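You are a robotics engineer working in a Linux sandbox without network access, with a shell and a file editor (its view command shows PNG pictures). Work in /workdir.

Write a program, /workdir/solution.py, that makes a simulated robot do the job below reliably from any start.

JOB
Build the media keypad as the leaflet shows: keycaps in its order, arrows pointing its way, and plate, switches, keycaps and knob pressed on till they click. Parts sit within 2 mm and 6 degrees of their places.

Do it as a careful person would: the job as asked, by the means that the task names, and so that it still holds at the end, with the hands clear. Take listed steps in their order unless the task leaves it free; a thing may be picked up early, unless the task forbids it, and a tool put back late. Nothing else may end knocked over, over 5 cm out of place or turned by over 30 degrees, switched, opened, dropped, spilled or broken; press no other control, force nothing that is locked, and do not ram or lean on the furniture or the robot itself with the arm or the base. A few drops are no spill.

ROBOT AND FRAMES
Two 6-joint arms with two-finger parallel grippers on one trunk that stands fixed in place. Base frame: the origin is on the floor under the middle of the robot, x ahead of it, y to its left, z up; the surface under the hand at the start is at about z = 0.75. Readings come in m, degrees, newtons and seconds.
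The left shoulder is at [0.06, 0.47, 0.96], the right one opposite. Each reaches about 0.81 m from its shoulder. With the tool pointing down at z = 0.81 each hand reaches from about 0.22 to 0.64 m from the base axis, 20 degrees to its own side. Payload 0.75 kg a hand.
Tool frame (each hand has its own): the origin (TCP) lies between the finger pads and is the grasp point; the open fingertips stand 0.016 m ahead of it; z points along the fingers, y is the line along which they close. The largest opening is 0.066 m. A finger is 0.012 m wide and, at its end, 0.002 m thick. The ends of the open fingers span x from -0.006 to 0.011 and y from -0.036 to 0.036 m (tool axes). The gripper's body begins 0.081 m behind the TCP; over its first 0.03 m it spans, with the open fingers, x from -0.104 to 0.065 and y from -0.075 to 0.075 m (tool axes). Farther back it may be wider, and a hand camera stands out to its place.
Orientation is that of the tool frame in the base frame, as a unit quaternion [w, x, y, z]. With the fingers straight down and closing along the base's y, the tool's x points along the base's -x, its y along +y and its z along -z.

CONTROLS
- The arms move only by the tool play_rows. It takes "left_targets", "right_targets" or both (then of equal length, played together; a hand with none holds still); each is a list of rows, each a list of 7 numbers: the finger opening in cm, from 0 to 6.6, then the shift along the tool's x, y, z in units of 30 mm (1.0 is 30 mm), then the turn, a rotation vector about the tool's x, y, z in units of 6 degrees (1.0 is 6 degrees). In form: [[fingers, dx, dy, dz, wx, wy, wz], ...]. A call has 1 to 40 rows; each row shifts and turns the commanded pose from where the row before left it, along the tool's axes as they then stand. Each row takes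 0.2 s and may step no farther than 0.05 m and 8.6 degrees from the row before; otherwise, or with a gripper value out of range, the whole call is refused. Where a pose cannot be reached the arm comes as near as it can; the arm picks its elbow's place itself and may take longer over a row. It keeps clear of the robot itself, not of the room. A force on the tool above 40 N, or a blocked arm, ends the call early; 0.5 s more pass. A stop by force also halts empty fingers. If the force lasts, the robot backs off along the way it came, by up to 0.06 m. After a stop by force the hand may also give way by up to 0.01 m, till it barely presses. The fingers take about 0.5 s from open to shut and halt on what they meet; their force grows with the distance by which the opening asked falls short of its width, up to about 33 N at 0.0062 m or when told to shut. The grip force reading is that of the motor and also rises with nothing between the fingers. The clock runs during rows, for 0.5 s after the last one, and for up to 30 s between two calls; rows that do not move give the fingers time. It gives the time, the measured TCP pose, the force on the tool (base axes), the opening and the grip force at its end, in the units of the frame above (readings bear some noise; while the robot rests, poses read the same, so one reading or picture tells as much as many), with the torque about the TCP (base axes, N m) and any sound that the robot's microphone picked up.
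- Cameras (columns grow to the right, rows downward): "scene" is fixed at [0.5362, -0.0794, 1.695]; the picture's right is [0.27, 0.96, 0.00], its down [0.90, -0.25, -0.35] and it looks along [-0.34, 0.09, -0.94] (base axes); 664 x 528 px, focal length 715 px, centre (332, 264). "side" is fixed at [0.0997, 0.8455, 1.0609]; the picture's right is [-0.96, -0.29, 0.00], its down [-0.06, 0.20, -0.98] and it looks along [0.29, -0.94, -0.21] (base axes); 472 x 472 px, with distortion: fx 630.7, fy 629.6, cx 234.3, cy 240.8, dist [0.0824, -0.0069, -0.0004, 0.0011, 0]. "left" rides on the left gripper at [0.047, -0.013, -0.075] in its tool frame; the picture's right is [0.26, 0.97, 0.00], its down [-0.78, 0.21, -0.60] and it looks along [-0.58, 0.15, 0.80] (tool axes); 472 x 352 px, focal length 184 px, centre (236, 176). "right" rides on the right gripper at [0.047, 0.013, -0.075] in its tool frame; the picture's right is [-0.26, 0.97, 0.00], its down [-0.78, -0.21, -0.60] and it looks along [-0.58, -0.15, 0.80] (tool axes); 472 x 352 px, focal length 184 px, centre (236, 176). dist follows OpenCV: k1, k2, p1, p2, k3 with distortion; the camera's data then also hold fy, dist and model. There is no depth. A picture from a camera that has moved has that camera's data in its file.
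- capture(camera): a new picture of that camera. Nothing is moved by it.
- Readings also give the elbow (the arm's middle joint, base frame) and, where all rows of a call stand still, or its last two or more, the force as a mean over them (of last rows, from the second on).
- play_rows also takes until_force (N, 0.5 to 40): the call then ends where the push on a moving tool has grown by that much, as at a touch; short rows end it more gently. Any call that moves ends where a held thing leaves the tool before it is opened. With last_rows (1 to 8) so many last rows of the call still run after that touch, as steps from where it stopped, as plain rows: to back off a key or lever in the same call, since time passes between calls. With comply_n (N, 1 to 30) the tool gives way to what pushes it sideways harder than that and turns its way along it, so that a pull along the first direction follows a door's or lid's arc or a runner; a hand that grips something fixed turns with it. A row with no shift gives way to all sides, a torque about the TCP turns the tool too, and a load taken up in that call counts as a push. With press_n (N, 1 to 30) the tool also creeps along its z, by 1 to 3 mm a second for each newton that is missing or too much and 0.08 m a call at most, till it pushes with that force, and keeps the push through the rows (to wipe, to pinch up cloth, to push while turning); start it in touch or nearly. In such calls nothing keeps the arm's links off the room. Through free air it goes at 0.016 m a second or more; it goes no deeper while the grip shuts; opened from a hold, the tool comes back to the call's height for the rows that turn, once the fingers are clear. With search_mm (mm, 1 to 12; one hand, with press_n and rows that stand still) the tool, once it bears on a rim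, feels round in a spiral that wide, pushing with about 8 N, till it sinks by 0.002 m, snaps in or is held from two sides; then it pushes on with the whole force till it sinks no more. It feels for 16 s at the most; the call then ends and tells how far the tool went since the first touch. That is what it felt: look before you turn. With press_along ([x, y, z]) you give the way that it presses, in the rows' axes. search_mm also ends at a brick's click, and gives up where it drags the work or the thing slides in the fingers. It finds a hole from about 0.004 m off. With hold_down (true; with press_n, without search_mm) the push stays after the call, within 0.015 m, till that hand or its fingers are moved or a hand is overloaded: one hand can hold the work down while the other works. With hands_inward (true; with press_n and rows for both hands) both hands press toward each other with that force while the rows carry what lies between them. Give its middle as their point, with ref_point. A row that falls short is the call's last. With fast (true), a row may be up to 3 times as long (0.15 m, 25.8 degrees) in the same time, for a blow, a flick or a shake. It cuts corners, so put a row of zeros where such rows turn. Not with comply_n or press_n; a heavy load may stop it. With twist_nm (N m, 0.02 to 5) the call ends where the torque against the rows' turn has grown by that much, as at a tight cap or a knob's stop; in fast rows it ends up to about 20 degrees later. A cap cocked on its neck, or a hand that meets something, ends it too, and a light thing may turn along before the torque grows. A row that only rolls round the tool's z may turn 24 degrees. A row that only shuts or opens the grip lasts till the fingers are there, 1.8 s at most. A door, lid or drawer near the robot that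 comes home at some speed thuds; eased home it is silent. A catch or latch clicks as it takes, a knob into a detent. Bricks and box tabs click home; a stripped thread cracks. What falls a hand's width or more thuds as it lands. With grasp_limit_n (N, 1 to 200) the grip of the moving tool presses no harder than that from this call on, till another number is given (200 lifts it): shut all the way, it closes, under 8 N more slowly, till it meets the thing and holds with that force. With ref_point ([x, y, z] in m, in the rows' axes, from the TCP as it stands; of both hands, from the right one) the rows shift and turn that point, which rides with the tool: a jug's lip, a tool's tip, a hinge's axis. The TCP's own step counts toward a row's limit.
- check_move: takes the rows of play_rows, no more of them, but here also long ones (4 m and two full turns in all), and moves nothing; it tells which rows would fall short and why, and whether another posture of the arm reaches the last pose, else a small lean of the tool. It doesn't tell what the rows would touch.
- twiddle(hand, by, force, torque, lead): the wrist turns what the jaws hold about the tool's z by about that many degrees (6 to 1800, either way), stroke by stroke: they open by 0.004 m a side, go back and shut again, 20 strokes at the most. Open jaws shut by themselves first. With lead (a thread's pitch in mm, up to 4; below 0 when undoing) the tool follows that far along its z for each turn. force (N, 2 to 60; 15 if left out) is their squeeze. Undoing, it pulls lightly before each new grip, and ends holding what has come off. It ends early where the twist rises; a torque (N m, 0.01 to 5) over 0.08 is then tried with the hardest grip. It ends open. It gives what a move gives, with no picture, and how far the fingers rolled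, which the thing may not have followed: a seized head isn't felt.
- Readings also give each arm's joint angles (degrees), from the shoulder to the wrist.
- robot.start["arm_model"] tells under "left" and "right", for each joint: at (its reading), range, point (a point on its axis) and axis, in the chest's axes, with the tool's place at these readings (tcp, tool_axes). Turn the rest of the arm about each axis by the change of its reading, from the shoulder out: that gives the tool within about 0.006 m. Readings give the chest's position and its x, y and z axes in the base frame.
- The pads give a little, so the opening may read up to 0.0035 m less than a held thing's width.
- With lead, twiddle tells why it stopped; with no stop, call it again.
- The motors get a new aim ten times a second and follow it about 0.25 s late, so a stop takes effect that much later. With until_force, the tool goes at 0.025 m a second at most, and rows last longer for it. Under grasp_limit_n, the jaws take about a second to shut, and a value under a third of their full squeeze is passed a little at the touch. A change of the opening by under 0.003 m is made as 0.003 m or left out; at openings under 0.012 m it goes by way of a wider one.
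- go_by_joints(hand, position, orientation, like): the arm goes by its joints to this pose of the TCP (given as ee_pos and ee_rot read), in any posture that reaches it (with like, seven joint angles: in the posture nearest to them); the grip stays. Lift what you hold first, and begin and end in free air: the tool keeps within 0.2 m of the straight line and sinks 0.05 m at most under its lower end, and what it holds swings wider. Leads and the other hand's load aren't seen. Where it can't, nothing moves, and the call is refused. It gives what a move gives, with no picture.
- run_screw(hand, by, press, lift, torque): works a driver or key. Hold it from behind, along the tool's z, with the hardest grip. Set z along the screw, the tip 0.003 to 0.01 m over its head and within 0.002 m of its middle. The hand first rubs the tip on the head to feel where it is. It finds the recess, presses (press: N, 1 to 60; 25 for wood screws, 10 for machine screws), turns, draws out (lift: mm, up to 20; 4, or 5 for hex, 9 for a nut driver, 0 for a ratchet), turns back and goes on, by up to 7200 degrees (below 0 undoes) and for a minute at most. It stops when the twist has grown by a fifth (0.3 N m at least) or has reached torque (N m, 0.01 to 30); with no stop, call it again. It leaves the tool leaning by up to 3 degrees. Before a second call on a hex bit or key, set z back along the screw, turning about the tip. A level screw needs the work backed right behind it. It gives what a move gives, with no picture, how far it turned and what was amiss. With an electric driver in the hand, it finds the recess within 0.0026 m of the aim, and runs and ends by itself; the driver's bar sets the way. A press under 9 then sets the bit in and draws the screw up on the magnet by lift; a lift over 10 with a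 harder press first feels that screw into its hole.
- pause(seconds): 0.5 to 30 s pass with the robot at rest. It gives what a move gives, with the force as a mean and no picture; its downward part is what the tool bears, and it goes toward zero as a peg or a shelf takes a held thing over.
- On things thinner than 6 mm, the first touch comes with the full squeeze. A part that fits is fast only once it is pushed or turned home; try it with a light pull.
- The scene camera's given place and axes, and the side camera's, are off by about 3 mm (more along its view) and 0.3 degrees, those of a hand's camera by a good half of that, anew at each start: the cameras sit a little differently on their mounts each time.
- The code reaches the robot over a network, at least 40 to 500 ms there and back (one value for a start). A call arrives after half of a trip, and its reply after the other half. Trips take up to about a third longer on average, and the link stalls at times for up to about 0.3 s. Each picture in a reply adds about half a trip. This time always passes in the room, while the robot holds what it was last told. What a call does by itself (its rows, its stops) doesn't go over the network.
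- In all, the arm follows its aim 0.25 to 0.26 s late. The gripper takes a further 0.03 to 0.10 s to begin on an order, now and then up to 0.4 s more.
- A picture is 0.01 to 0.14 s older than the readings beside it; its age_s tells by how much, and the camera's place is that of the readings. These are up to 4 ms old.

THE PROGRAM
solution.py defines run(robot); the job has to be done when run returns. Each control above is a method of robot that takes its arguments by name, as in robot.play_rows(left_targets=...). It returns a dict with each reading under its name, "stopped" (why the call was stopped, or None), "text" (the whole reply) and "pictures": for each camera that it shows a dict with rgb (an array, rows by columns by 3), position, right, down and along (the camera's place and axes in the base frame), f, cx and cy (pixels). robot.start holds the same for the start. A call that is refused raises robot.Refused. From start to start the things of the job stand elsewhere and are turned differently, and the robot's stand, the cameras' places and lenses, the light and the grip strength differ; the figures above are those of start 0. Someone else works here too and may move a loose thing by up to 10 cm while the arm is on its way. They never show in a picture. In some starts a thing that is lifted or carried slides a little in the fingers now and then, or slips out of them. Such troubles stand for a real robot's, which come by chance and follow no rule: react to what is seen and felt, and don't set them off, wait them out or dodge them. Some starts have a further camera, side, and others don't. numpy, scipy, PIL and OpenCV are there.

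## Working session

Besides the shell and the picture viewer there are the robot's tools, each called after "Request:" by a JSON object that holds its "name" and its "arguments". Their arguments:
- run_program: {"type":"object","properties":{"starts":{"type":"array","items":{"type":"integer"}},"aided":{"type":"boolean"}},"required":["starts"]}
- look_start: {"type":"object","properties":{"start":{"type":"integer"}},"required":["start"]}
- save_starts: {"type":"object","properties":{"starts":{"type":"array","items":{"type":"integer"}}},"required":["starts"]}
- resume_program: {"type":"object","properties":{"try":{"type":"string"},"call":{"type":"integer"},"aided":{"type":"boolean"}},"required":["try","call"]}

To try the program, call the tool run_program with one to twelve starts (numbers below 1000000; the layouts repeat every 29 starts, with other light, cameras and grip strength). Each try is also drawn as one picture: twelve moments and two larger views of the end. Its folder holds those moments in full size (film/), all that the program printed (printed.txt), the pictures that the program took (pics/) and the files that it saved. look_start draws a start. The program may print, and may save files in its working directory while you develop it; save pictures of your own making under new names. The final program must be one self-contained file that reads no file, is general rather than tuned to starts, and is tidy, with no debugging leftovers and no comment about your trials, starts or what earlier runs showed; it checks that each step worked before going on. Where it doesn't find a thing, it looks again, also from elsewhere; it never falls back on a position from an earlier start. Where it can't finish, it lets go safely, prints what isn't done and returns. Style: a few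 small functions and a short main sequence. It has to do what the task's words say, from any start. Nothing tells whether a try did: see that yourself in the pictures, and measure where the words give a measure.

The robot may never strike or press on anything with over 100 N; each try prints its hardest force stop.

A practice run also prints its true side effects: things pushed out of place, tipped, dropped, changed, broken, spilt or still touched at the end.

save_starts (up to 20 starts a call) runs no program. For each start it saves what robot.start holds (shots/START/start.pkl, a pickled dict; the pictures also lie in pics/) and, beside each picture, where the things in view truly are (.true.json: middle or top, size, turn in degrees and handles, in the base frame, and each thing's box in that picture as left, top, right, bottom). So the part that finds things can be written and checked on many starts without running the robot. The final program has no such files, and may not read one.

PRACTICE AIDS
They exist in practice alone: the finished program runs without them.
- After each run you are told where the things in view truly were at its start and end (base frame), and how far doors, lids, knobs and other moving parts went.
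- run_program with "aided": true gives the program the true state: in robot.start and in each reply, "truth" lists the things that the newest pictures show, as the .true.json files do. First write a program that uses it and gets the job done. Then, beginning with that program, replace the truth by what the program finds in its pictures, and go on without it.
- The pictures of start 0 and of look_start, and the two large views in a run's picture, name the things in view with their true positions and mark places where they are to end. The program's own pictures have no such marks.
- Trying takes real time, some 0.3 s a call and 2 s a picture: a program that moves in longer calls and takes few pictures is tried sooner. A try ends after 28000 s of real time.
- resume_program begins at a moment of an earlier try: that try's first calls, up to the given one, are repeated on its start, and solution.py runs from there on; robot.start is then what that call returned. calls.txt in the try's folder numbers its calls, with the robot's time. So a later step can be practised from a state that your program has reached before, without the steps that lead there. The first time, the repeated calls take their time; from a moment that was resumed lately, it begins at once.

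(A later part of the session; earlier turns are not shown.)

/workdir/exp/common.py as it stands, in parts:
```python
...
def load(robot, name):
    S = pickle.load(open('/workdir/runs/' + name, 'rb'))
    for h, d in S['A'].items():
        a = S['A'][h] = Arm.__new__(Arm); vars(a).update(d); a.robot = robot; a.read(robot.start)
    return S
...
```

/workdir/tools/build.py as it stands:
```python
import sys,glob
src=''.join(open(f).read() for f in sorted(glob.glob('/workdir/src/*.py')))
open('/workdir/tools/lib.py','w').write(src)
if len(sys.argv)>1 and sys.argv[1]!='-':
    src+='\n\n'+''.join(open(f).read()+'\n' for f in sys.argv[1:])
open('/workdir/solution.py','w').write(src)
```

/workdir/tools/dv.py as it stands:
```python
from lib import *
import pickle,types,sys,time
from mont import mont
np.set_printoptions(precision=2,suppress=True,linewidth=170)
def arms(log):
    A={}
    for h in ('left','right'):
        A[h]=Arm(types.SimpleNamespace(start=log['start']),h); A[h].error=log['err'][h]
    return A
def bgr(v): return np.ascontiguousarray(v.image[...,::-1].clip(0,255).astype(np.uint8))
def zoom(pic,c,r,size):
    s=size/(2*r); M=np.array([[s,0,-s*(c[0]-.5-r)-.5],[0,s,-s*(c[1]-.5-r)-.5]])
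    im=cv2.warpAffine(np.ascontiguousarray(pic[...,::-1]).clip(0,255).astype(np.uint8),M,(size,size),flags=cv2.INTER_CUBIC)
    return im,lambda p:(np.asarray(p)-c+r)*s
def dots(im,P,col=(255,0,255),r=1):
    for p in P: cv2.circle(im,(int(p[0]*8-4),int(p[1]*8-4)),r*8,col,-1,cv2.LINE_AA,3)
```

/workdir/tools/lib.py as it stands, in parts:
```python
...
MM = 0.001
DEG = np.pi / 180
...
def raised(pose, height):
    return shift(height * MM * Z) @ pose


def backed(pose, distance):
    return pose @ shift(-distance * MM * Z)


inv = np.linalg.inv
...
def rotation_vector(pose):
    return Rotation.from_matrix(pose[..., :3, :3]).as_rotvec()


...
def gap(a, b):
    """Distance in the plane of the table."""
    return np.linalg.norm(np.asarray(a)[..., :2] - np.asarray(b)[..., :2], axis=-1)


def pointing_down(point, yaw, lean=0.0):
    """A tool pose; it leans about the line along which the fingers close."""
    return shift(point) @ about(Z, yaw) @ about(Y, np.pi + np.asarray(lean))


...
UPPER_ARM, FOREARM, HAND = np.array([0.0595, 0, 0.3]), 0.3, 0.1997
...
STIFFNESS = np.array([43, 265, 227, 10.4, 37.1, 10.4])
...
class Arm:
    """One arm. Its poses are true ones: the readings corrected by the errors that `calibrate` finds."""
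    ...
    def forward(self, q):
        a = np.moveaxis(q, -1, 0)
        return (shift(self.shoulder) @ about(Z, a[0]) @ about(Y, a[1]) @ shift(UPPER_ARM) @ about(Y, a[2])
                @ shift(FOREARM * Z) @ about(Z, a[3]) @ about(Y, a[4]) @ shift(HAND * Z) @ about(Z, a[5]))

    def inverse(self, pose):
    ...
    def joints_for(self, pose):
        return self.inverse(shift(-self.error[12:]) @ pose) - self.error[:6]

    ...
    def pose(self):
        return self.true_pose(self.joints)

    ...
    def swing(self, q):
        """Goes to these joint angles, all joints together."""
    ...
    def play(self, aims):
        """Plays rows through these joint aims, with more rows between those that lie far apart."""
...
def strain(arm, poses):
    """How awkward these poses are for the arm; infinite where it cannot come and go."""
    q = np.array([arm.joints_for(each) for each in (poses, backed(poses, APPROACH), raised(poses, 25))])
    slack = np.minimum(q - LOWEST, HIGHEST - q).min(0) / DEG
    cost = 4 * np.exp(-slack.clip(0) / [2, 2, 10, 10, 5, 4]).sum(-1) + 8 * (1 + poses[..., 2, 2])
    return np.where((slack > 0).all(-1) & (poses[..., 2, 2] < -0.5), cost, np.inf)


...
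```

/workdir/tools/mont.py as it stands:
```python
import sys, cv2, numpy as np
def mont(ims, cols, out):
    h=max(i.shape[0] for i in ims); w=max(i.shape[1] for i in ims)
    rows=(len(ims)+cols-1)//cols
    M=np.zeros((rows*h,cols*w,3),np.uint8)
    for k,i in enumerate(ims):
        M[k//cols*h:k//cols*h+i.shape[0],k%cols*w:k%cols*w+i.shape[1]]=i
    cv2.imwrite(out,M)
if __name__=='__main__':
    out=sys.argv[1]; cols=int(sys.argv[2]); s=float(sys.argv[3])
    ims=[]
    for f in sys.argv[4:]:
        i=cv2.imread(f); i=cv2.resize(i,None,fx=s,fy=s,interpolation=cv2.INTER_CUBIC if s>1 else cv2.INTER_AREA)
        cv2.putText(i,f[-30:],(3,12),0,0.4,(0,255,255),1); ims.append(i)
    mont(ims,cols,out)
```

```bash
cd /workdir/tools && cat > t_tau.py <<'E'
from dv import *
L=pickle.load(open('/workdir/runs/030_start8/log.pkl','rb')); log=L['log']
a=Arm(types.SimpleNamespace(start=L['start']),'left')
def tau(q,F,M):
    T=a.forward(q+np.vstack([np.zeros(6),np.eye(6)*1e-5]))
    return -((T[1:,:3,3]-T[0,:3,3])@F+rotation_vector(T[1:]@inv(T[0]))@M)/1e-5
t=np.array([tau(l[2],l[3]['left_wrist_force'],l[3]['left_wrist_torque']) for l in log]); lag=np.array([l[1]-l[2] for l in log])
dq=np.diff([l[2] for l in log],axis=0,prepend=log[0][2][None])/DEG
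f=lambda v:' '.join('%5.2f'%x for x in v)
for j in range(6):
    A=np.c_[t[:,j],np.ones(len(t))]; c=np.linalg.lstsq(A,lag[:,j],rcond=None)[0]; res=(lag[:,j]-A@c)/DEG
    print(j,'K %.1f centre %.2f res sd %.3f ac %.2f'%(1/c[0],c[1]/DEG,res.std(),np.corrcoef(res[1:],res[:-1])[0,1]),'still sd(tau/K) %.3f'%(t[1:7,j].std()/STIFFNESS[j]/DEG),
      '| moved+: tau/K %.2f sd %.2f lag sd %.2f'%((t[dq[:,j]>.3,j]/STIFFNESS[j]/DEG).mean(),(t[dq[:,j]>.3,j]/STIFFNESS[j]/DEG).std(),(lag[dq[:,j]>.3,j]/DEG).std()),
      '| moved-: tau/K %.2f sd %.2f lag sd %.2f'%((t[dq[:,j]<-.3,j]/STIFFNESS[j]/DEG).mean(),(t[dq[:,j]<-.3,j]/STIFFNESS[j]/DEG).std(),(lag[dq[:,j]<-.3,j]/DEG).std()))
    print('   ',f((lag[:,j]-t[:,j]/STIFFNESS[j])[::1][:34]/DEG))
E
python3 t_tau.py
```

```text
0 K 143.4 centre -0.01 res sd 0.176 ac 0.32 still sd(tau/K) 0.135 | moved+: tau/K 0.28 sd 0.31 lag sd 0.10 | moved-: tau/K -0.32 sd 0.37 lag sd 0.12
    -0.09  0.08  0.06  0.36  0.22  0.13  0.40 -0.09 -0.28  0.43  0.38  0.20 -0.58 -0.03  0.42  0.14 -0.85 -0.36 -0.07  0.46  0.34  0.38 -0.03  0.32 -0.62 -0.15 -0.28 -0.02 -0.47 -0.09 -0.03  0.39  0.27 -0.37
1 K 195.3 centre -0.94 res sd 0.368 ac -0.02 still sd(tau/K) 0.063 | moved+: tau/K 0.00 sd 0.19 lag sd 0.11 | moved-: tau/K -0.26 sd 0.19 lag sd 0.15
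    -0.89 -0.84 -0.66 -0.75 -0.83 -0.87 -0.78 -0.81 -0.70 -0.90 -0.49 -0.70 -0.79 -0.76 -0.80 -0.81 -0.83 -0.73 -0.71 -0.73 -0.77 -0.93 -0.84 -0.69 -0.77 -0.95 -0.74 -0.95 -0.79 -0.80 -0.75 -0.83 -0.57 -0.84
2 K 551.4 centre -0.46 res sd 0.230 ac 0.54 still sd(tau/K) 0.075 | moved+: tau/K 0.62 sd 0.19 lag sd 0.21 | moved-: tau/K -0.64 sd 0.23 lag sd 0.21
    -0.15 -0.49 -0.34 -0.43 -0.24 -0.29 -0.26 -0.30 -0.33 -0.59 -0.24 -0.10 -0.72 -0.24 -0.86 -0.26 -0.48 -0.01 -0.01 -0.27 -0.47 -0.89 -0.63 -0.12 -0.43 -0.62 -0.44 -0.56 -0.36 -0.35 -0.01 -0.40  0.23 -0.13
3 K 382.4 centre 0.02 res sd 0.157 ac 0.23 still sd(tau/K) 0.234 | moved+: tau/K 0.03 sd 0.85 lag sd 0.16 | moved-: tau/K -0.26 sd 0.70 lag sd 0.14
    -0.53 -0.04 -0.02  0.43  0.32 -0.16  0.40 -0.30 -1.02  0.24 -0.32  0.29 -1.02 -0.89  0.10 -1.09 -1.59 -0.95 -0.97 -0.28 -0.14 -0.31 -0.82  0.51 -0.14  0.00  0.17  0.83  0.42 -0.18  1.35  1.14  1.48  0.42
4 K 898.6 centre 0.04 res sd 0.207 ac 0.37 still sd(tau/K) 0.164 | moved+: tau/K 0.46 sd 2.01 lag sd 0.27 | moved-: tau/K 0.73 sd 1.95 lag sd 0.20
    -1.06 -0.78 -0.54 -0.31 -0.47 -0.39 -0.38 -0.29  0.34 -0.33  1.40  1.65  0.15  0.69 -0.68  0.92  0.89  1.28  0.90  0.42  0.37 -0.76 -0.28  0.98  0.20  0.02  0.50  0.12  0.60  0.79  1.42  0.06  1.59  1.11
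5 K 27.6 centre -0.05 res sd 0.196 ac 0.35 still sd(tau/K) 0.038 | moved+: tau/K 0.39 sd 0.28 lag sd 0.22 | moved-: tau/K -0.41 sd 0.23 lag sd 0.27
     0.02 -0.22 -0.18 -0.18 -0.12 -0.19 -0.25 -0.13  0.01  0.20  0.22 -0.35 -0.33 -0.21  0.06 -0.43 -0.72  0.40 -0.04  0.02 -0.56  0.05 -0.01 -0.32  0.30  0.43  0.11 -0.10  0.20 -0.22  0.19  0.66 -0.11 -0.47
```

```bash
cd /workdir && cp -r src bak/src_0930 && cat > exp/e15.py <<'E'
import pickle
SAG = np.array([0, -0.95, -0.55, 0, 0, 0]) * DEG
FRICTION = np.array([0.28, 0.62, 0.36, 0.13, 0.1, 0.28]) * DEG
class Arm2(Arm):
    offset = np.zeros(6)
    def aim_for(self, q, sense=0):
        reach = gap(backed(self.forward(q), HAND / MM)[..., :3, 3], self.shoulder)
        load = 1 + np.multiply.outer((reach - 0.4) / 0.55, [0, 1, 1, 0, 0, 0])
        return q + self.offset + load * (SAG + sense * FRICTION)
    def slide(self, goal, step=15 * MM, touching=False):
        Arm.slide(self, goal, step, True)
    def settle(self, goal, onward, within=0.7 * MM, tries=5, rows=3):
        q = self.joints_for(goal); way = self.joints_for(onward) - q; sense = np.sign(way); errs = []
        back = q - 0.7 * way - sense * 0.25 * DEG
        for _ in range(tries):
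            self.play([self.aim_for(back, -1.3 * sense)] * 2 + list(self.aim_for(np.linspace(back, q, rows + 1)[1:], sense)))
            miss = q - self.joints; e = goal[:3, 3] - self.pose[:3, 3]; errs.append(np.r_[e / MM, miss / DEG])
            self.offset = self.offset + (0.8 if _ == 0 else 0.6) * miss.clip(-DEG, DEG)
            if np.linalg.norm(e * [1, 1, 0.6]) < within: break
        return errs
def run(robot):
    np.set_printoptions(precision=1, suppress=True, linewidth=200); log = []
    class C:
        n = 0; start = robot.start
        def __getattr__(s, k): C.n += 1; return getattr(robot, k)
    for mode, cls in (('old', Arm), ('new', Arm2), ('new+sync', Arm2)):
        arm = cls(C(), 'left'); rng = np.random.default_rng(1); arm.swing(arm.inverse(pointing_down([0.38, 0.15, 0.95], 0)))
        for i in range(24):
            while True:
                r, a = rng.uniform(.33, .575), rng.uniform(-1.0, -.3)
                G = pointing_down([arm.shoulder[0] + r * np.cos(a), arm.shoulder[1] + r * np.sin(a), .86], a + rng.uniform(-2.5, 2.5), (i % 4 == 3) * rng.uniform(-.7, .7))
                if strain(arm, G) < 20 and G[0, 3] > .3: break
            arm.play(arm.aim_for(arm.joints_for(np.array([raised(arm.pose, 30), raised(G, 40), raised(G, 25)]))))
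            if 'sync' in mode: arm.swing(arm.joints_for(raised(G, 25)))
            arm.slide(raised(G, 8), touching=True); e0 = (G[:3, 3] - arm.pose[:3, 3]) / MM + [0, 0, 8]; n = C.n
            errs = arm.settle(raised(G, 4.5)) if cls is Arm else arm.settle(raised(G, 4.5), G)
            e1 = (G[:3, 3] - arm.pose[:3, 3]) / MM + [0, 0, 4.5]; n = C.n - n
            arm.slide(G, 1.5 * MM, touching=True); e2 = (G[:3, 3] - arm.pose[:3, 3]) / MM
            log.append((mode, arm.joints / DEG, n, e0, e1, e2, errs))
    pickle.dump(log, open('log.pkl', 'wb'))
E
python3 tools/build.py exp/e15.py; cat > tools/t_set.py <<'E'
from dv import *
import glob
for d in sorted(glob.glob(f'/workdir/runs/{sys.argv[1]}*')):
    L=pickle.load(open(d+'/log.pkl','rb')); print(d)
    for mode in dict.fromkeys(l[0] for l in L):
        R=[l for l in L if l[0]==mode]; s='%-10s calls %.1f'%(mode,np.mean([l[2] for l in R]))
        for k in (3,4,5):
            E=np.array([l[k] for l in R]); xy=np.linalg.norm(E[:,:2],axis=1); s+=' | xy med %.2f rms %.2f max %.1f z %.1f sd %.2f'%(np.median(xy),np.sqrt((xy**2).mean()),xy.max(),E[:,2].mean(),E[:,2].std())
        print(s)
        if len(sys.argv)>2 and mode==sys.argv[2]:
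            for l in R: print('  el %3d'%l[1][2],' '.join('%.1f'%np.linalg.norm(e[:3]) for e in l[6]).ljust(20),'first miss',l[6][0][3:],'end',l[5].round(1))
E
```

```text
(no output)
```

Request:
{"name": "run_program", "arguments": {"starts": [21], "aided": true}}

```text
start 21: the program ran to its end; ended at 911 s after 497 calls; force stops 0; side effects: none; picture: runs/035_start21/film.png
truly, at the start (base frame, m): keypad case middle [0.39, 0.032, 0.774], turned 139.0 degrees; keypad circuit board middle [0.484, 0.207, 0.779], turned -90.0 degrees; switch plate middle [0.394, 0.207, 0.771], turned -90.0 degrees; key switch middle [0.522, -0.212, 0.768], turned -40.0 degrees; key switch middle [0.454, -0.085, 0.768], turned -66.0 degrees; key switch middle [0.346, -0.069, 0.768], turned -150.0 degrees; key switch middle [0.406, -0.147, 0.768], turned 176.0 degrees; key switch middle [0.359, -0.192, 0.768], turned -112.0 degrees; keycap middle [0.538, -0.269, 0.765], turned -36.0 degrees; keycap middle [0.488, -0.195, 0.765], turned -5.0 degrees; keycap middle [0.452, -0.275, 0.765], turned -75.0 degrees; keycap middle [0.404, -0.278, 0.765], turned 106.0 degrees; keycap middle [0.532, -0.17, 0.765], turned -12.0 degrees; knurled knob middle [0.425, -0.209, 0.769], turned -148.0 degrees; project board middle [0.439, 0.012, 0.759], turned -90.0 degrees; leaflet middle [0.668, 0.01, 0.883], turned -90.0 degrees
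truly, at the end (base frame, m): keypad case middle [0.39, 0.032, 0.774], turned 139.0 degrees; keypad circuit board middle [0.484, 0.207, 0.779], turned -90.0 degrees; switch plate middle [0.394, 0.207, 0.771], turned -90.0 degrees; key switch middle [0.522, -0.212, 0.768], turned -40.0 degrees; key switch middle [0.454, -0.085, 0.768], turned -66.0 degrees; key switch middle [0.346, -0.069, 0.768], turned -150.0 degrees; key switch middle [0.406, -0.147, 0.768], turned 176.0 degrees; key switch middle [0.359, -0.192, 0.768], turned -112.0 degrees; keycap middle [0.538, -0.269, 0.765], turned -36.0 degrees; keycap middle [0.488, -0.195, 0.765], turned -5.0 degrees; keycap middle [0.452, -0.275, 0.765], turned -75.0 degrees; keycap middle [0.404, -0.278, 0.765], turned 106.0 degrees; keycap middle [0.532, -0.17, 0.765], turned -12.0 degrees; knurled knob middle [0.425, -0.209, 0.769], turned -148.0 degrees; steel parts dish middle [0.488, 0.4, 0.771], turned -1.0 degrees; ruler middle [0.348, 0.492, 0.751], turned -88.0 degrees
```

```bash
cd /workdir/tools && python3 t_set.py 035 new+sync
```

```text
/workdir/runs/035_start21
old        calls 2.8 | xy med 0.91 rms 1.07 max 2.3 z 0.3 sd 1.22 | xy med 0.43 rms 0.54 max 1.3 z -0.3 sd 0.79 | xy med 0.75 rms 1.36 max 4.7 z 1.0 sd 1.61
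new        calls 4.0 | xy med 1.83 rms 2.35 max 4.9 z -0.3 sd 1.18 | xy med 0.59 rms 0.85 max 2.0 z -0.2 sd 0.87 | xy med 1.07 rms 1.26 max 2.9 z 0.1 sd 0.93
new+sync   calls 3.8 | xy med 2.26 rms 2.26 max 4.6 z -0.3 sd 0.80 | xy med 0.55 rms 0.62 max 1.3 z -0.1 sd 0.65 | xy med 0.52 rms 0.89 max 2.1 z 0.2 sd 0.77
  el  90 1.3 0.8 0.5          first miss [ 0.2  -0.17  0.22 -0.28  0.01  0.11] end [ 0.3 -0.3 -0.3]
  el 103 2.1 0.8              first miss [-0.22 -0.12  0.48  0.07 -0.51 -0.07] end [-0.4 -0.  -0.9]
  el  87 1.2 0.6              first miss [ 0.06  0.1  -0.03  0.11 -0.12  0.01] end [ 0.2 -0.3  1.1]
  el 104 0.2                  first miss [ 0.05 -0.18  0.28 -0.17 -0.36  0.  ] end [-0.2  0.2  0.7]
  el 114 1.1 1.1 0.3          first miss [ 0.15 -0.16  0.1  -0.13  0.1   0.06] end [ 0.8 -0.8  0.5]
  el  71 3.6 2.9 0.8          first miss [-0.42 -0.06 -0.09  0.13 -0.17 -0.07] end [1.1 0.6 1.1]
  el  48 3.8 2.2 2.8 0.3      first miss [ 0.25  0.15 -0.56  0.33  0.53 -0.07] end [ 1.1 -0.1  1. ]
  el  98 2.0 1.4 1.3 0.8      first miss [-0.05  0.37 -0.2   0.5   0.06 -0.43] end [ 0.6 -0.3 -0.9]
  el  62 1.2 2.3 1.6 0.6      first miss [-0.13  0.07 -0.08  0.    0.02 -0.1 ] end [-0.2  0.2  0.2]
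  el 113 1.9 1.8 1.2 1.7 1.3  first miss [ 0.24 -0.05  0.25  0.   -0.19  0.29] end [-0.6 -0.5 -0.8]
  el 111 2.6 1.0 0.9 1.1 1.5  first miss [-0.35  0.19 -0.17 -0.09  0.3   0.15] end [ 0.4 -0.2 -0.2]
  el  60 2.6 2.2 2.0 1.2 0.3  first miss [ 0.17 -0.17  0.08  0.19 -0.2  -0.34] end [-0.4 -0.3 -0.4]
  el  63 2.6 1.8 1.7 1.8 1.3  first miss [-0.17 -0.03 -0.11 -0.26  0.1   0.45] end [1.  1.8 0.9]
  el  66 2.0 1.9 1.7 1.4 0.7  first miss [ 0.18 -0.21  0.37  0.09 -0.23 -0.16] end [-0.7 -0.7 -0.4]
  el  56 4.8 2.1 0.9 0.6      first miss [-0.39 -0.26 -0.07 -0.01 -0.09  0.42] end [0.4 0.7 1.5]
  el  78 1.6 1.6 1.3 0.7      first miss [ 0.29  0.16 -0.08 -0.3   0.23  0.06] end [0.5 0.2 0.9]
  el  79 2.9 0.9 0.6          first miss [-0.35  0.07 -0.02  0.06  0.05  0.28] end [0.3 0.3 0.1]
  el  63 3.1 2.1 0.7          first miss [ 0.24 -0.48  0.54  0.03 -0.78 -0.16] end [-0.1 -1.2  0.6]
  el  99 1.2 1.4 2.1 1.4 1.6  first miss [-0.    0.14 -0.02 -0.03  0.21  0.23] end [-0.1 -0.2 -0.3]
  el 103 0.7                  first miss [-0.12 -0.06  0.01  0.16  0.17 -0.14] end [-0.2 -0.5  0.2]
  el  79 3.0 1.2 0.8 1.0 1.4  first miss [-0.28 -0.17  0.14 -0.16 -0.04  0.22] end [ 0.3  0.3 -0.4]
  el  66 2.4 2.5 2.3 1.9 0.6  first miss [ 0.13  0.09  0.18  0.11 -0.47 -0.26] end [ 0.9 -0.9 -0.1]
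  el  42 5.3 1.2 1.6 1.9 0.9  first miss [-0.46  0.08 -0.47 -0.07  0.05 -0.07] end [ 0.   0.1 -1.4]
  el 119 3.0 1.8 1.2 1.0 1.4  first miss [ 0.27  0.03  0.23  0.28 -0.02 -0.15] end [ 0.1 -1.7  1.2]
```

```bash
cd /workdir; wc -l src/*.py; cat src/a_base.py src/b_shapes.py src/c_view.py
```

```text
  109 src/a_base.py
  145 src/b_shapes.py
  135 src/c_view.py
  170 src/d_arm.py
   71 src/e_room.py
   77 src/f_bench.py
   23 src/g_cal.py
  142 src/h_parts.py
  133 src/i_bench.py
  101 src/j_plan.py
  120 src/k_handle.py
  172 src/l_build.py
 1398 total
import itertools
from dataclasses import dataclass

import cv2
import numpy as np
from scipy.spatial.transform import Rotation

cv2.setNumThreads(1)

MM = 0.001
DEG = np.pi / 180
X, Y, Z = np.eye(3)
MAT_Z = 0.761
TABLE_Z = 0.750


class Trouble(Exception):
    """A step did not work."""


# ---------------------------------------------------------------- geometry

def unit(v):
    return v / (np.linalg.norm(v, axis=-1, keepdims=True) + 1e-12)


def turn(vector):
    """The 4x4 rotation (or a stack of them) for a rotation vector."""
    vector = np.asarray(vector, float)
    pose = np.tile(np.eye(4), vector.shape[:-1] + (1, 1))
    pose[..., :3, :3] = Rotation.from_rotvec(vector.reshape(-1, 3)).as_matrix().reshape(vector.shape + (3,))
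    return pose


def shift(vector):
    vector = np.asarray(vector, float)
    pose = np.tile(np.eye(4), vector.shape[:-1] + (1, 1))
    pose[..., :3, 3] = vector
    return pose


def about(axis, angle):
    return turn(np.multiply.outer(angle, axis))


QUARTER_TURNS = about(Z, np.arange(4) * np.pi / 2)
HALF_TURNS = QUARTER_TURNS[::2]


def flat(x, y, z, yaw):
    return shift([x, y, z]) @ about(Z, yaw)


def nudge(six):
    return shift(six[:3]) @ turn(six[3:])


def moved_to(pose, point):
    pose = np.array(pose)
    pose[..., :3, 3] = point
    return pose


def raised(pose, height):
    return shift(height * MM * Z) @ pose


def backed(pose, distance):
    return pose @ shift(-distance * MM * Z)


inv = np.linalg.inv


def rotate(pose, vectors):
    return vectors @ np.swapaxes(pose[..., :3, :3], -1, -2)


def carry(pose, points):
    points = np.asarray(points, float)
    return rotate(pose, points) + (pose[..., None, :3, 3] if points.ndim > 1 else pose[..., :3, 3])


def rotation_vector(pose):
    return Rotation.from_matrix(pose[..., :3, :3]).as_rotvec()


def yaw_of(pose):
    return np.arctan2(pose[1, 0], pose[0, 0])


def tilt_of(pose):
    return np.arccos(np.clip(pose[..., 2, 2], -1, 1))


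def wrap(angle, period=2 * np.pi):
    return (angle + period / 2) % period - period / 2


def gap(a, b):
    """Distance in the plane of the table."""
    return np.linalg.norm(np.asarray(a)[..., :2] - np.asarray(b)[..., :2], axis=-1)


def pointing_down(point, yaw, lean=0.0):
    """A tool pose; it leans about the line along which the fingers close."""
    return shift(point) @ about(Z, yaw) @ about(Y, np.pi + np.asarray(lean))


# ---------------------------------------------------------------- shapes (sizes in mm)

def oblong(length, width=None, x=0.0, y=0.0):
    return np.array([[-1, -1], [1, -1], [1, 1], [-1, 1]]) * [length / 2, (width or length) / 2] + [x, y]


def disc(diameter, x=0.0, y=0.0, corners=20):
    angles = np.arange(corners) * 2 * np.pi / corners
    return diameter / 2 * np.c_[np.cos(angles), np.sin(angles)] + [x, y]


def at_height(outline, z):
    return np.c_[outline, np.full(len(outline), z)] * MM


def edge(a, b, spacing, normal=Z, other=None, smooth=False):
    """Rows of point, direction, the normals of both faces, and whether it shows only as a contour."""
    count = max(1, round(np.linalg.norm(b - a) / (spacing * MM)))
    points = a + np.outer((np.arange(count) + 1) / (count + 1), b - a)
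    rest = np.r_[unit(b - a), normal, normal if other is None else other, smooth]
    return np.c_[points, np.tile(rest, (count, 1))]


def rim(outline, z, spacing=3, normal=Z):
    corners = at_height(outline, z)
    return np.vstack([edge(a, b, spacing, normal) for a, b in zip(corners, np.roll(corners, -1, 0))])


def solid(lower, z0, upper, z1, spacing=3, smooth=False):
    """The edges of a convex body between two outlines."""
    low, high = at_height(lower, z0), at_height(upper, z1)
    faces = unit(np.cross(np.roll(low, -1, 0) - low, high - low))
    return np.vstack([rows for i in range(len(low)) for rows in (
        edge(low[i - 1], low[i], spacing, faces[i - 1], -Z), edge(high[i - 1], high[i], spacing, faces[i - 1], Z),
        edge(low[i], high[i], spacing, faces[i - 1], faces[i], smooth))])


def finger_edges(side):
    """The outline of one open fingertip, as the hand camera sees it."""
    ends = np.array([(15.5, 50.4, -20), (8.3, 34.8, 15.7), (8.3, 33, 15.7), (-1.5, 33, 15.7), (-14.1, 36.4, -20)])
    ends = ends * [1, side, 1] * MM
    return np.vstack([edge(ends[i], ends[i + 1], spacing, -Z) for i, spacing in ((0, 3), (2, 1.5), (3, 3))])


FINGER_EDGES = np.vstack([finger_edges(-1), finger_edges(1)])
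MAT_EDGES = rim(oblong(582, 202), 0, 6)
RACK_EDGES = np.vstack([rim(oblong(190, 28, 165, -55), 6.2, 5)]
                       + [rim(oblong(14.6, x=165 + 36 * i, y=-55), 6.2, 4) for i in range(-2, 3)])
KEY_X, KNOB_X = -16 + 19.05 * np.arange(-2, 3), 52
PIN_HOLES = [disc(4.3, x, corners=8) for x in (-73, 73)]
CASE_EDGES = np.vstack([rim(oblong(159.5, 45.5), 13.4)]
                       + [rim(disc(5.3, x, y, 10), 19.2) for x in (-30, 30) for y in (-14, 14)])
CIRCUIT_EDGES = np.vstack([rim(outline, 1.6) for outline in [oblong(154.3, 40.2)] + PIN_HOLES]
                          + [rim(oblong(*size, x), 1.6, 2) for x in KEY_X for size in ((3.2, 2.6), (12.7, 12.7), (15.3, 15.3))]
                          + [solid(oblong(12, x=KNOB_X), 1.6, oblong(12, x=KNOB_X), 8, 2)])
PLATE_EDGES = np.vstack([rim(outline, 5, 2.5) for outline in [oblong(160.3, 46.3), disc(17.8, KNOB_X)] + PIN_HOLES
                         + [oblong(14.05, x=x) for x in KEY_X]])

# Colours as (log red/green, log blue/green), measured from neutral grey.
MINT, WOOD, PLYWOOD = np.array([[-0.2, -0.06], [0.09, -0.24], [0.26, -0.42]])
HUES = dict(blue=(-0.45, 0.5), green=(-0.62, -0.5), yellow=(0.2, -0.95), red=(0.9, -0.05), orange=(0.68, -0.34))
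PAINTS = list(HUES) + ["white", "black", "ground"]


def within(outline, points):
    sides, offsets = np.roll(outline, -1, 0) - outline, points[:, None, :2] - outline
    return (sides[:, 0] * offsets[..., 1] >= sides[:, 1] * offsets[..., 0]).all(1)


def face(outline, z, up, paint, marks=(), spacing=1.0):
    """Rows of point, normal times area and paint for a level face that bears marks (outline, paint)."""
    grid = np.stack(np.meshgrid(*[np.arange(-11.5, 12) * spacing] * 2), -1).reshape(-1, 2)
    grid = grid[within(outline, grid)]
    paints = np.full(len(grid), PAINTS.index(paint))
    for shape, ink in marks:
        paints[within(shape, grid)] = PAINTS.index(ink)
    return np.c_[at_height(grid, z), np.tile(up * Z * spacing ** 2, (len(grid), 1)), paints]


def walls(lower, z0, upper, z1, paint):
    """Rows like those of `face`, for the walls between two outlines."""
    low, high, rows = at_height(lower, z0), at_height(upper, z1), []
    for i in range(len(low)):
        along, up = (low[i] - low[i - 1] + high[i] - high[i - 1]) / 2 / MM, (high[i] - low[i]) / MM
        counts = [int(np.linalg.norm(side) / 1.3) + 1 for side in (along, up)]
        for u, v in itertools.product(*[(np.arange(count) + 0.5) / count for count in counts]):
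            point = (1 - v) * (u * low[i] + (1 - u) * low[i - 1]) + v * (u * high[i] + (1 - u) * high[i - 1])
            rows.append([*point, *np.cross(along, up) / np.prod(counts), PAINTS.index(paint)])
    return np.array(rows)


def arrow(back, tip, half):
    return np.array([[back, -half], [tip, 0], [back, half]])[::1 if tip > back else -1]


@dataclass(eq=False)
class Kind:
    """A kind of small part. Its frame lies in the middle of its underside, with x toward the knob's end."""
    name: str
    edges: np.ndarray
    skin: np.ndarray
    corners: np.ndarray
    width: float
    middle: float           # the height of its middle
    rests: tuple            # the tilts at which it lies still
    turns: int              # in how many ways it fits its place
    hold: float             # the height of the fingertips on it when it is fitted
    entry: float            # how far above its seat it meets the keypad
    seat: float             # the height of its seat over the underside of the plate


def keycap(colour, ink, symbol, turns):
    body = oblong(18.1), 0, oblong(15.6), 9
    skin = [walls(*body, colour), face(body[0], 0, -1, colour), face(body[2], 9, 1, colour, [(mark, ink) for mark in symbol])]
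    edges = [solid(*body, 1.5), rim(oblong(16), 0, 2.5, -Z), rim(disc(5.5, corners=8), 1, 1, -Z)]
    return Kind(colour + " keycap", np.vstack(edges + [rim(mark, 9, 1.5) for mark in symbol]), np.vstack(skin),
                np.vstack([at_height(*body[:2]), at_height(*body[2:])]), 18, 4.5, (0, 98, 180), turns, 2, 4.5, 10.5)


def key_switch():
    base, top, stem = (oblong(12.6), 0, oblong(14.6), 5), (oblong(15.6), 5.2, oblong(13.2), 11.7), (oblong(4), 11.7, oblong(4), 15)
    edges = [solid(*top, 1.5), rim(oblong(6.2), 11.8, 1.5), rim(base[0], 0, 1.5, -Z)]
    skin = [walls(*base, "black"), face(base[0], 0, -1, "black"), walls(*top, "white"), walls(*stem, "orange"),
            face(top[2], 11.7, 1, "white", [(oblong(6.2), "orange")])]
    corners = [at_height(*level) for level in (base[:2], top[:2], top[2:], (disc(4.2, corners=4), 15))]
    return Kind("switch", np.vstack(edges), np.vstack(skin), np.vstack(corners), 15.6, 7,
                (0, 73, 104, 146), 4, 7, 5, 0)


def knob():
    body = disc(22), 0, disc(22.1), 15.7
    skin = [walls(*body, "yellow"), face(body[0], 0, -1, "yellow", spacing=1.5), face(body[2], 15.7, 1, "yellow", spacing=1.5)]
    return Kind("knob", np.vstack([solid(*body, 1.8, True), rim(disc(6.5, corners=10), 0, 1, -Z)]), np.vstack(skin),
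                np.vstack([at_height(*body[:2]), at_height(*body[2:])]), 22, 8, (0, 90, 180), 24, 5, 13, 6)


SWITCH, KNOB = key_switch(), knob()
KEYCAPS = [keycap("blue", "white", [arrow(5.2, 0, 4.3), arrow(0, -5.2, 4.3)], 1),
           keycap("green", "white", [arrow(-3.5, 4.7, 4.6)], 1),
           keycap("yellow", "black", [arrow(-5.2, 0, 4.3), arrow(0, 5.2, 4.3)], 1),
           keycap("white", "black", [oblong(7.2)], 4),
           keycap("red", "white", [disc(8)], 4)]
KINDS = [SWITCH, *KEYCAPS, KNOB]


# ---------------------------------------------------------------- pictures

def camera_pose(picture):
    axes = np.array([picture["right"], picture["down"], picture["along"]]).T
    return shift(picture["position"]) @ turn(Rotation.from_matrix(axes).as_rotvec())


class View:
    """A picture with its camera's pose; convex bodies in `blockers` (camera frame) hide parts of it."""

    def __init__(self, picture, pose=None, blockers=()):
        self.pose = camera_pose(picture) if pose is None else pose
        self.focal, self.centre = picture["f"], np.array([picture["cx"], picture["cy"]])
        self.image = cv2.GaussianBlur(picture["rgb"].astype(np.float32), (0, 0), 0.6)
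        self.open = np.zeros(self.image.shape[:2], np.float32)
        self.open[3:-3, 3:-3] = 1
        for corners in blockers:
            self.hide(corners)

    def hide(self, corners):
        hull = cv2.convexHull(self.pixels(corners).clip(-9000, 9000).astype(np.int32))
        cv2.fillConvexPoly(self.open, hull, 0)
        cv2.polylines(self.open, [hull], True, 0, 3)

    def pixels(self, points):
        return self.centre + self.focal * points[..., :2] / np.maximum(points[..., 2:], 4 * MM)

    def project(self, points):
        return self.pixels(carry(inv(self.pose), points))

    def hits(self, pixels, z):
        """Where the rays through these pixels meet the level z."""
        rays = rotate(self.pose, np.insert((pixels - self.centre) / self.focal, 2, 1, axis=-1))
        return self.pose[:3, 3] + rays * (z - self.pose[2, 3]) / np.minimum(rays[..., 2:], -0.01)


def sample(image, pixels):
    grid = pixels.reshape(-1, pixels.shape[-2], 2).astype(np.float32) - 0.5
    parts = [cv2.remap(image, grid[i:i + 30000], None, cv2.INTER_LINEAR) for i in range(0, len(grid), 30000)]
    return np.concatenate(parts).reshape(pixels.shape[:-1] + image.shape[2:])


def any_contrast(change):
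    return np.linalg.norm(change, axis=-1)


def onto_mat(change):
    return 3 * np.maximum(change @ [1, -1, 0], 0)


def seen_edges(view, edges, placed):
    """The edge points that face the camera and are not hidden, with their pixels and normals."""
    points = carry(placed, edges[:, :3])
    one, other = [(rotate(placed, edges[:, i:i + 3]) * unit(points)).sum(1) < -0.02 for i in (6, 9)]
    pixels = view.pixels(points)
    along = unit(view.pixels(points + 0.1 * MM * rotate(placed, edges[:, 3:6])) - pixels)
    keep = np.where(edges[:, 12] > 0, one ^ other, one | other) & (sample(view.open, pixels) > 0.99)
    keep = np.flatnonzero(keep)[np.unique(pixels[keep] // 2.5 @ [1, 1000], return_index=True)[1]]
    return edges[keep, :3], pixels[keep], along[keep] @ [[0, 1], [-1, 0]]


def clearness(change, level):
    return np.tanh(5 * change / (level.mean(-1) + 20))


def nearest_edges(view, pixels, normals, reach, contrast):
    """How far along each normal the picture has an edge, and how clear (0 to 1) that edge is."""
    steps = np.arange(-reach - 1, reach + 1.01, 0.5)
    line = pixels[:, None] + steps[:, None] * normals[:, None]
    side = 0.7 * (normals @ [[0, 1], [-1, 0]])[:, None]
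    profile = (sample(view.image, line + side) + sample(view.image, line - side)) / 2
    slope = contrast(profile[:, 2:] - profile[:, :-2])
    steps = steps[2:-2]
    before, here, after = slope[:, :-2], slope[:, 1:-1], slope[:, 2:]
    clear = clearness(here, profile[:, 2:-2]) * (here >= np.maximum(before, after))
    clear *= sample(view.open, line[:, 2:-2]) > 0.5
    best = np.arange(len(pixels)), np.argmax(clear * np.exp(-1.2 * (steps / reach) ** 2), 1)
    bend = np.minimum(before[best] - 2 * here[best] + after[best], -1e-6)
    return steps[best[1]] + np.clip((before[best] - after[best]) / bend, -1, 1) / 4, clear[best] ** 2


def align(sights, place, spread, reaches, start=None):
    """Finds the numbers x (near zero, within about `spread`) that lay model edges on picture edges.

    `sights` lists (view, edges); place(x) gives each one's model-to-camera transform.
    Returns x and the share of the visible edge points that found their edge.
    """
    spread = np.asarray(spread, float)
    x = np.zeros(len(spread)) if start is None else np.array(start)
    for reach in reaches:
        placed = np.array([place(x + step) for step in np.vstack([0 * x, np.diag(spread) * 1e-4])])
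        rows = [np.zeros((0, len(x) + 2))]
        for i, (view, edges) in enumerate(sights):
            points, pixels, normals = seen_edges(view, edges, placed[0, i])
            if len(points):
                contrast = onto_mat if edges is MAT_EDGES else any_contrast
                slopes = ((view.pixels(carry(placed[1:, i], points)) - pixels) * normals).sum(2).T / 1e-4
                rows.append(np.column_stack([slopes, *nearest_edges(view, pixels, normals, reach, contrast)]))
        rows = np.vstack(rows)
        slopes, offsets, clear, change = rows[:, :-2], rows[:, -2], rows[:, -1], 0 * x
        for _ in range(5):
            miss = offsets - slopes @ change
            weighted = slopes.T * clear / (1 + (miss / (0.25 * reach + 0.2)) ** 2) ** 2 / (0.25 * reach + 0.2) ** 2
            change = np.linalg.solve(weighted @ slopes + np.eye(len(x)), weighted @ offsets - x / spread)
        x = x + change * spread
    return x, (clear * np.exp(-(miss / 0.8) ** 2)).sum() / (len(miss) + 10)


def refine(views, edges, guess, spread, reaches=(8, 6, 4, 3, 2, 1.5), frame=None):
    """The pose near `guess` at which the edges fit the pictures; `spread` is in mm and degrees along `frame`."""
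    frame = guess if frame is None else frame
    nudged = lambda x: frame @ nudge(x) @ inv(frame) @ guess
    x, quality = align([(view, edges) for view in views], lambda x: [inv(view.pose) @ nudged(x) for view in views],
                       np.multiply(spread, [MM, MM, MM, DEG, DEG, DEG]), reaches)
    return nudged(x), quality


def locate(view, edges, guess, spread, frame=None):
    """Like `refine`, but from several starts along the frame's x and y, so that no edge is taken for its neighbour."""
    frame = guess if frame is None else frame
    steps = np.stack(np.meshgrid(*[np.arange(-2.5, 2.51, 0.5 / size) * size for size in spread[:2]], [0]), -1)[:, :, 0]
    poses = frame @ shift(steps * MM) @ inv(frame) @ guess
    points, _, normals = seen_edges(view, edges, inv(view.pose) @ guess)
    if len(points) < 10:
        return guess, 0
    pixels = view.project(carry(poses, points))
    one, other = sample(view.image, pixels + 0.8 * normals), sample(view.image, pixels - 0.8 * normals)
    scores = (clearness(any_contrast(one - other), (one + other) / 2) ** 2).mean(-1).astype(np.float32)
    starts = [poses[peak] for peak in sorted(peaks(scores, 2, 0), key=lambda peak: -scores[peak])[:4]]
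    fits = [refine([view], edges, start, spread, (3, 2, 1.5), frame) for start in starts]
    fits.append(refine([view], edges, guess, spread, (6, 4, 3, 2, 1.5), frame))
    way = lambda pose: (inv(frame) @ pose @ inv(guess) @ frame)[:2, 3] / MM / spread[:2]
    return max(fits, key=lambda fit: fit[1] - 0.01 * (way(fit[0]) ** 2).sum())
```

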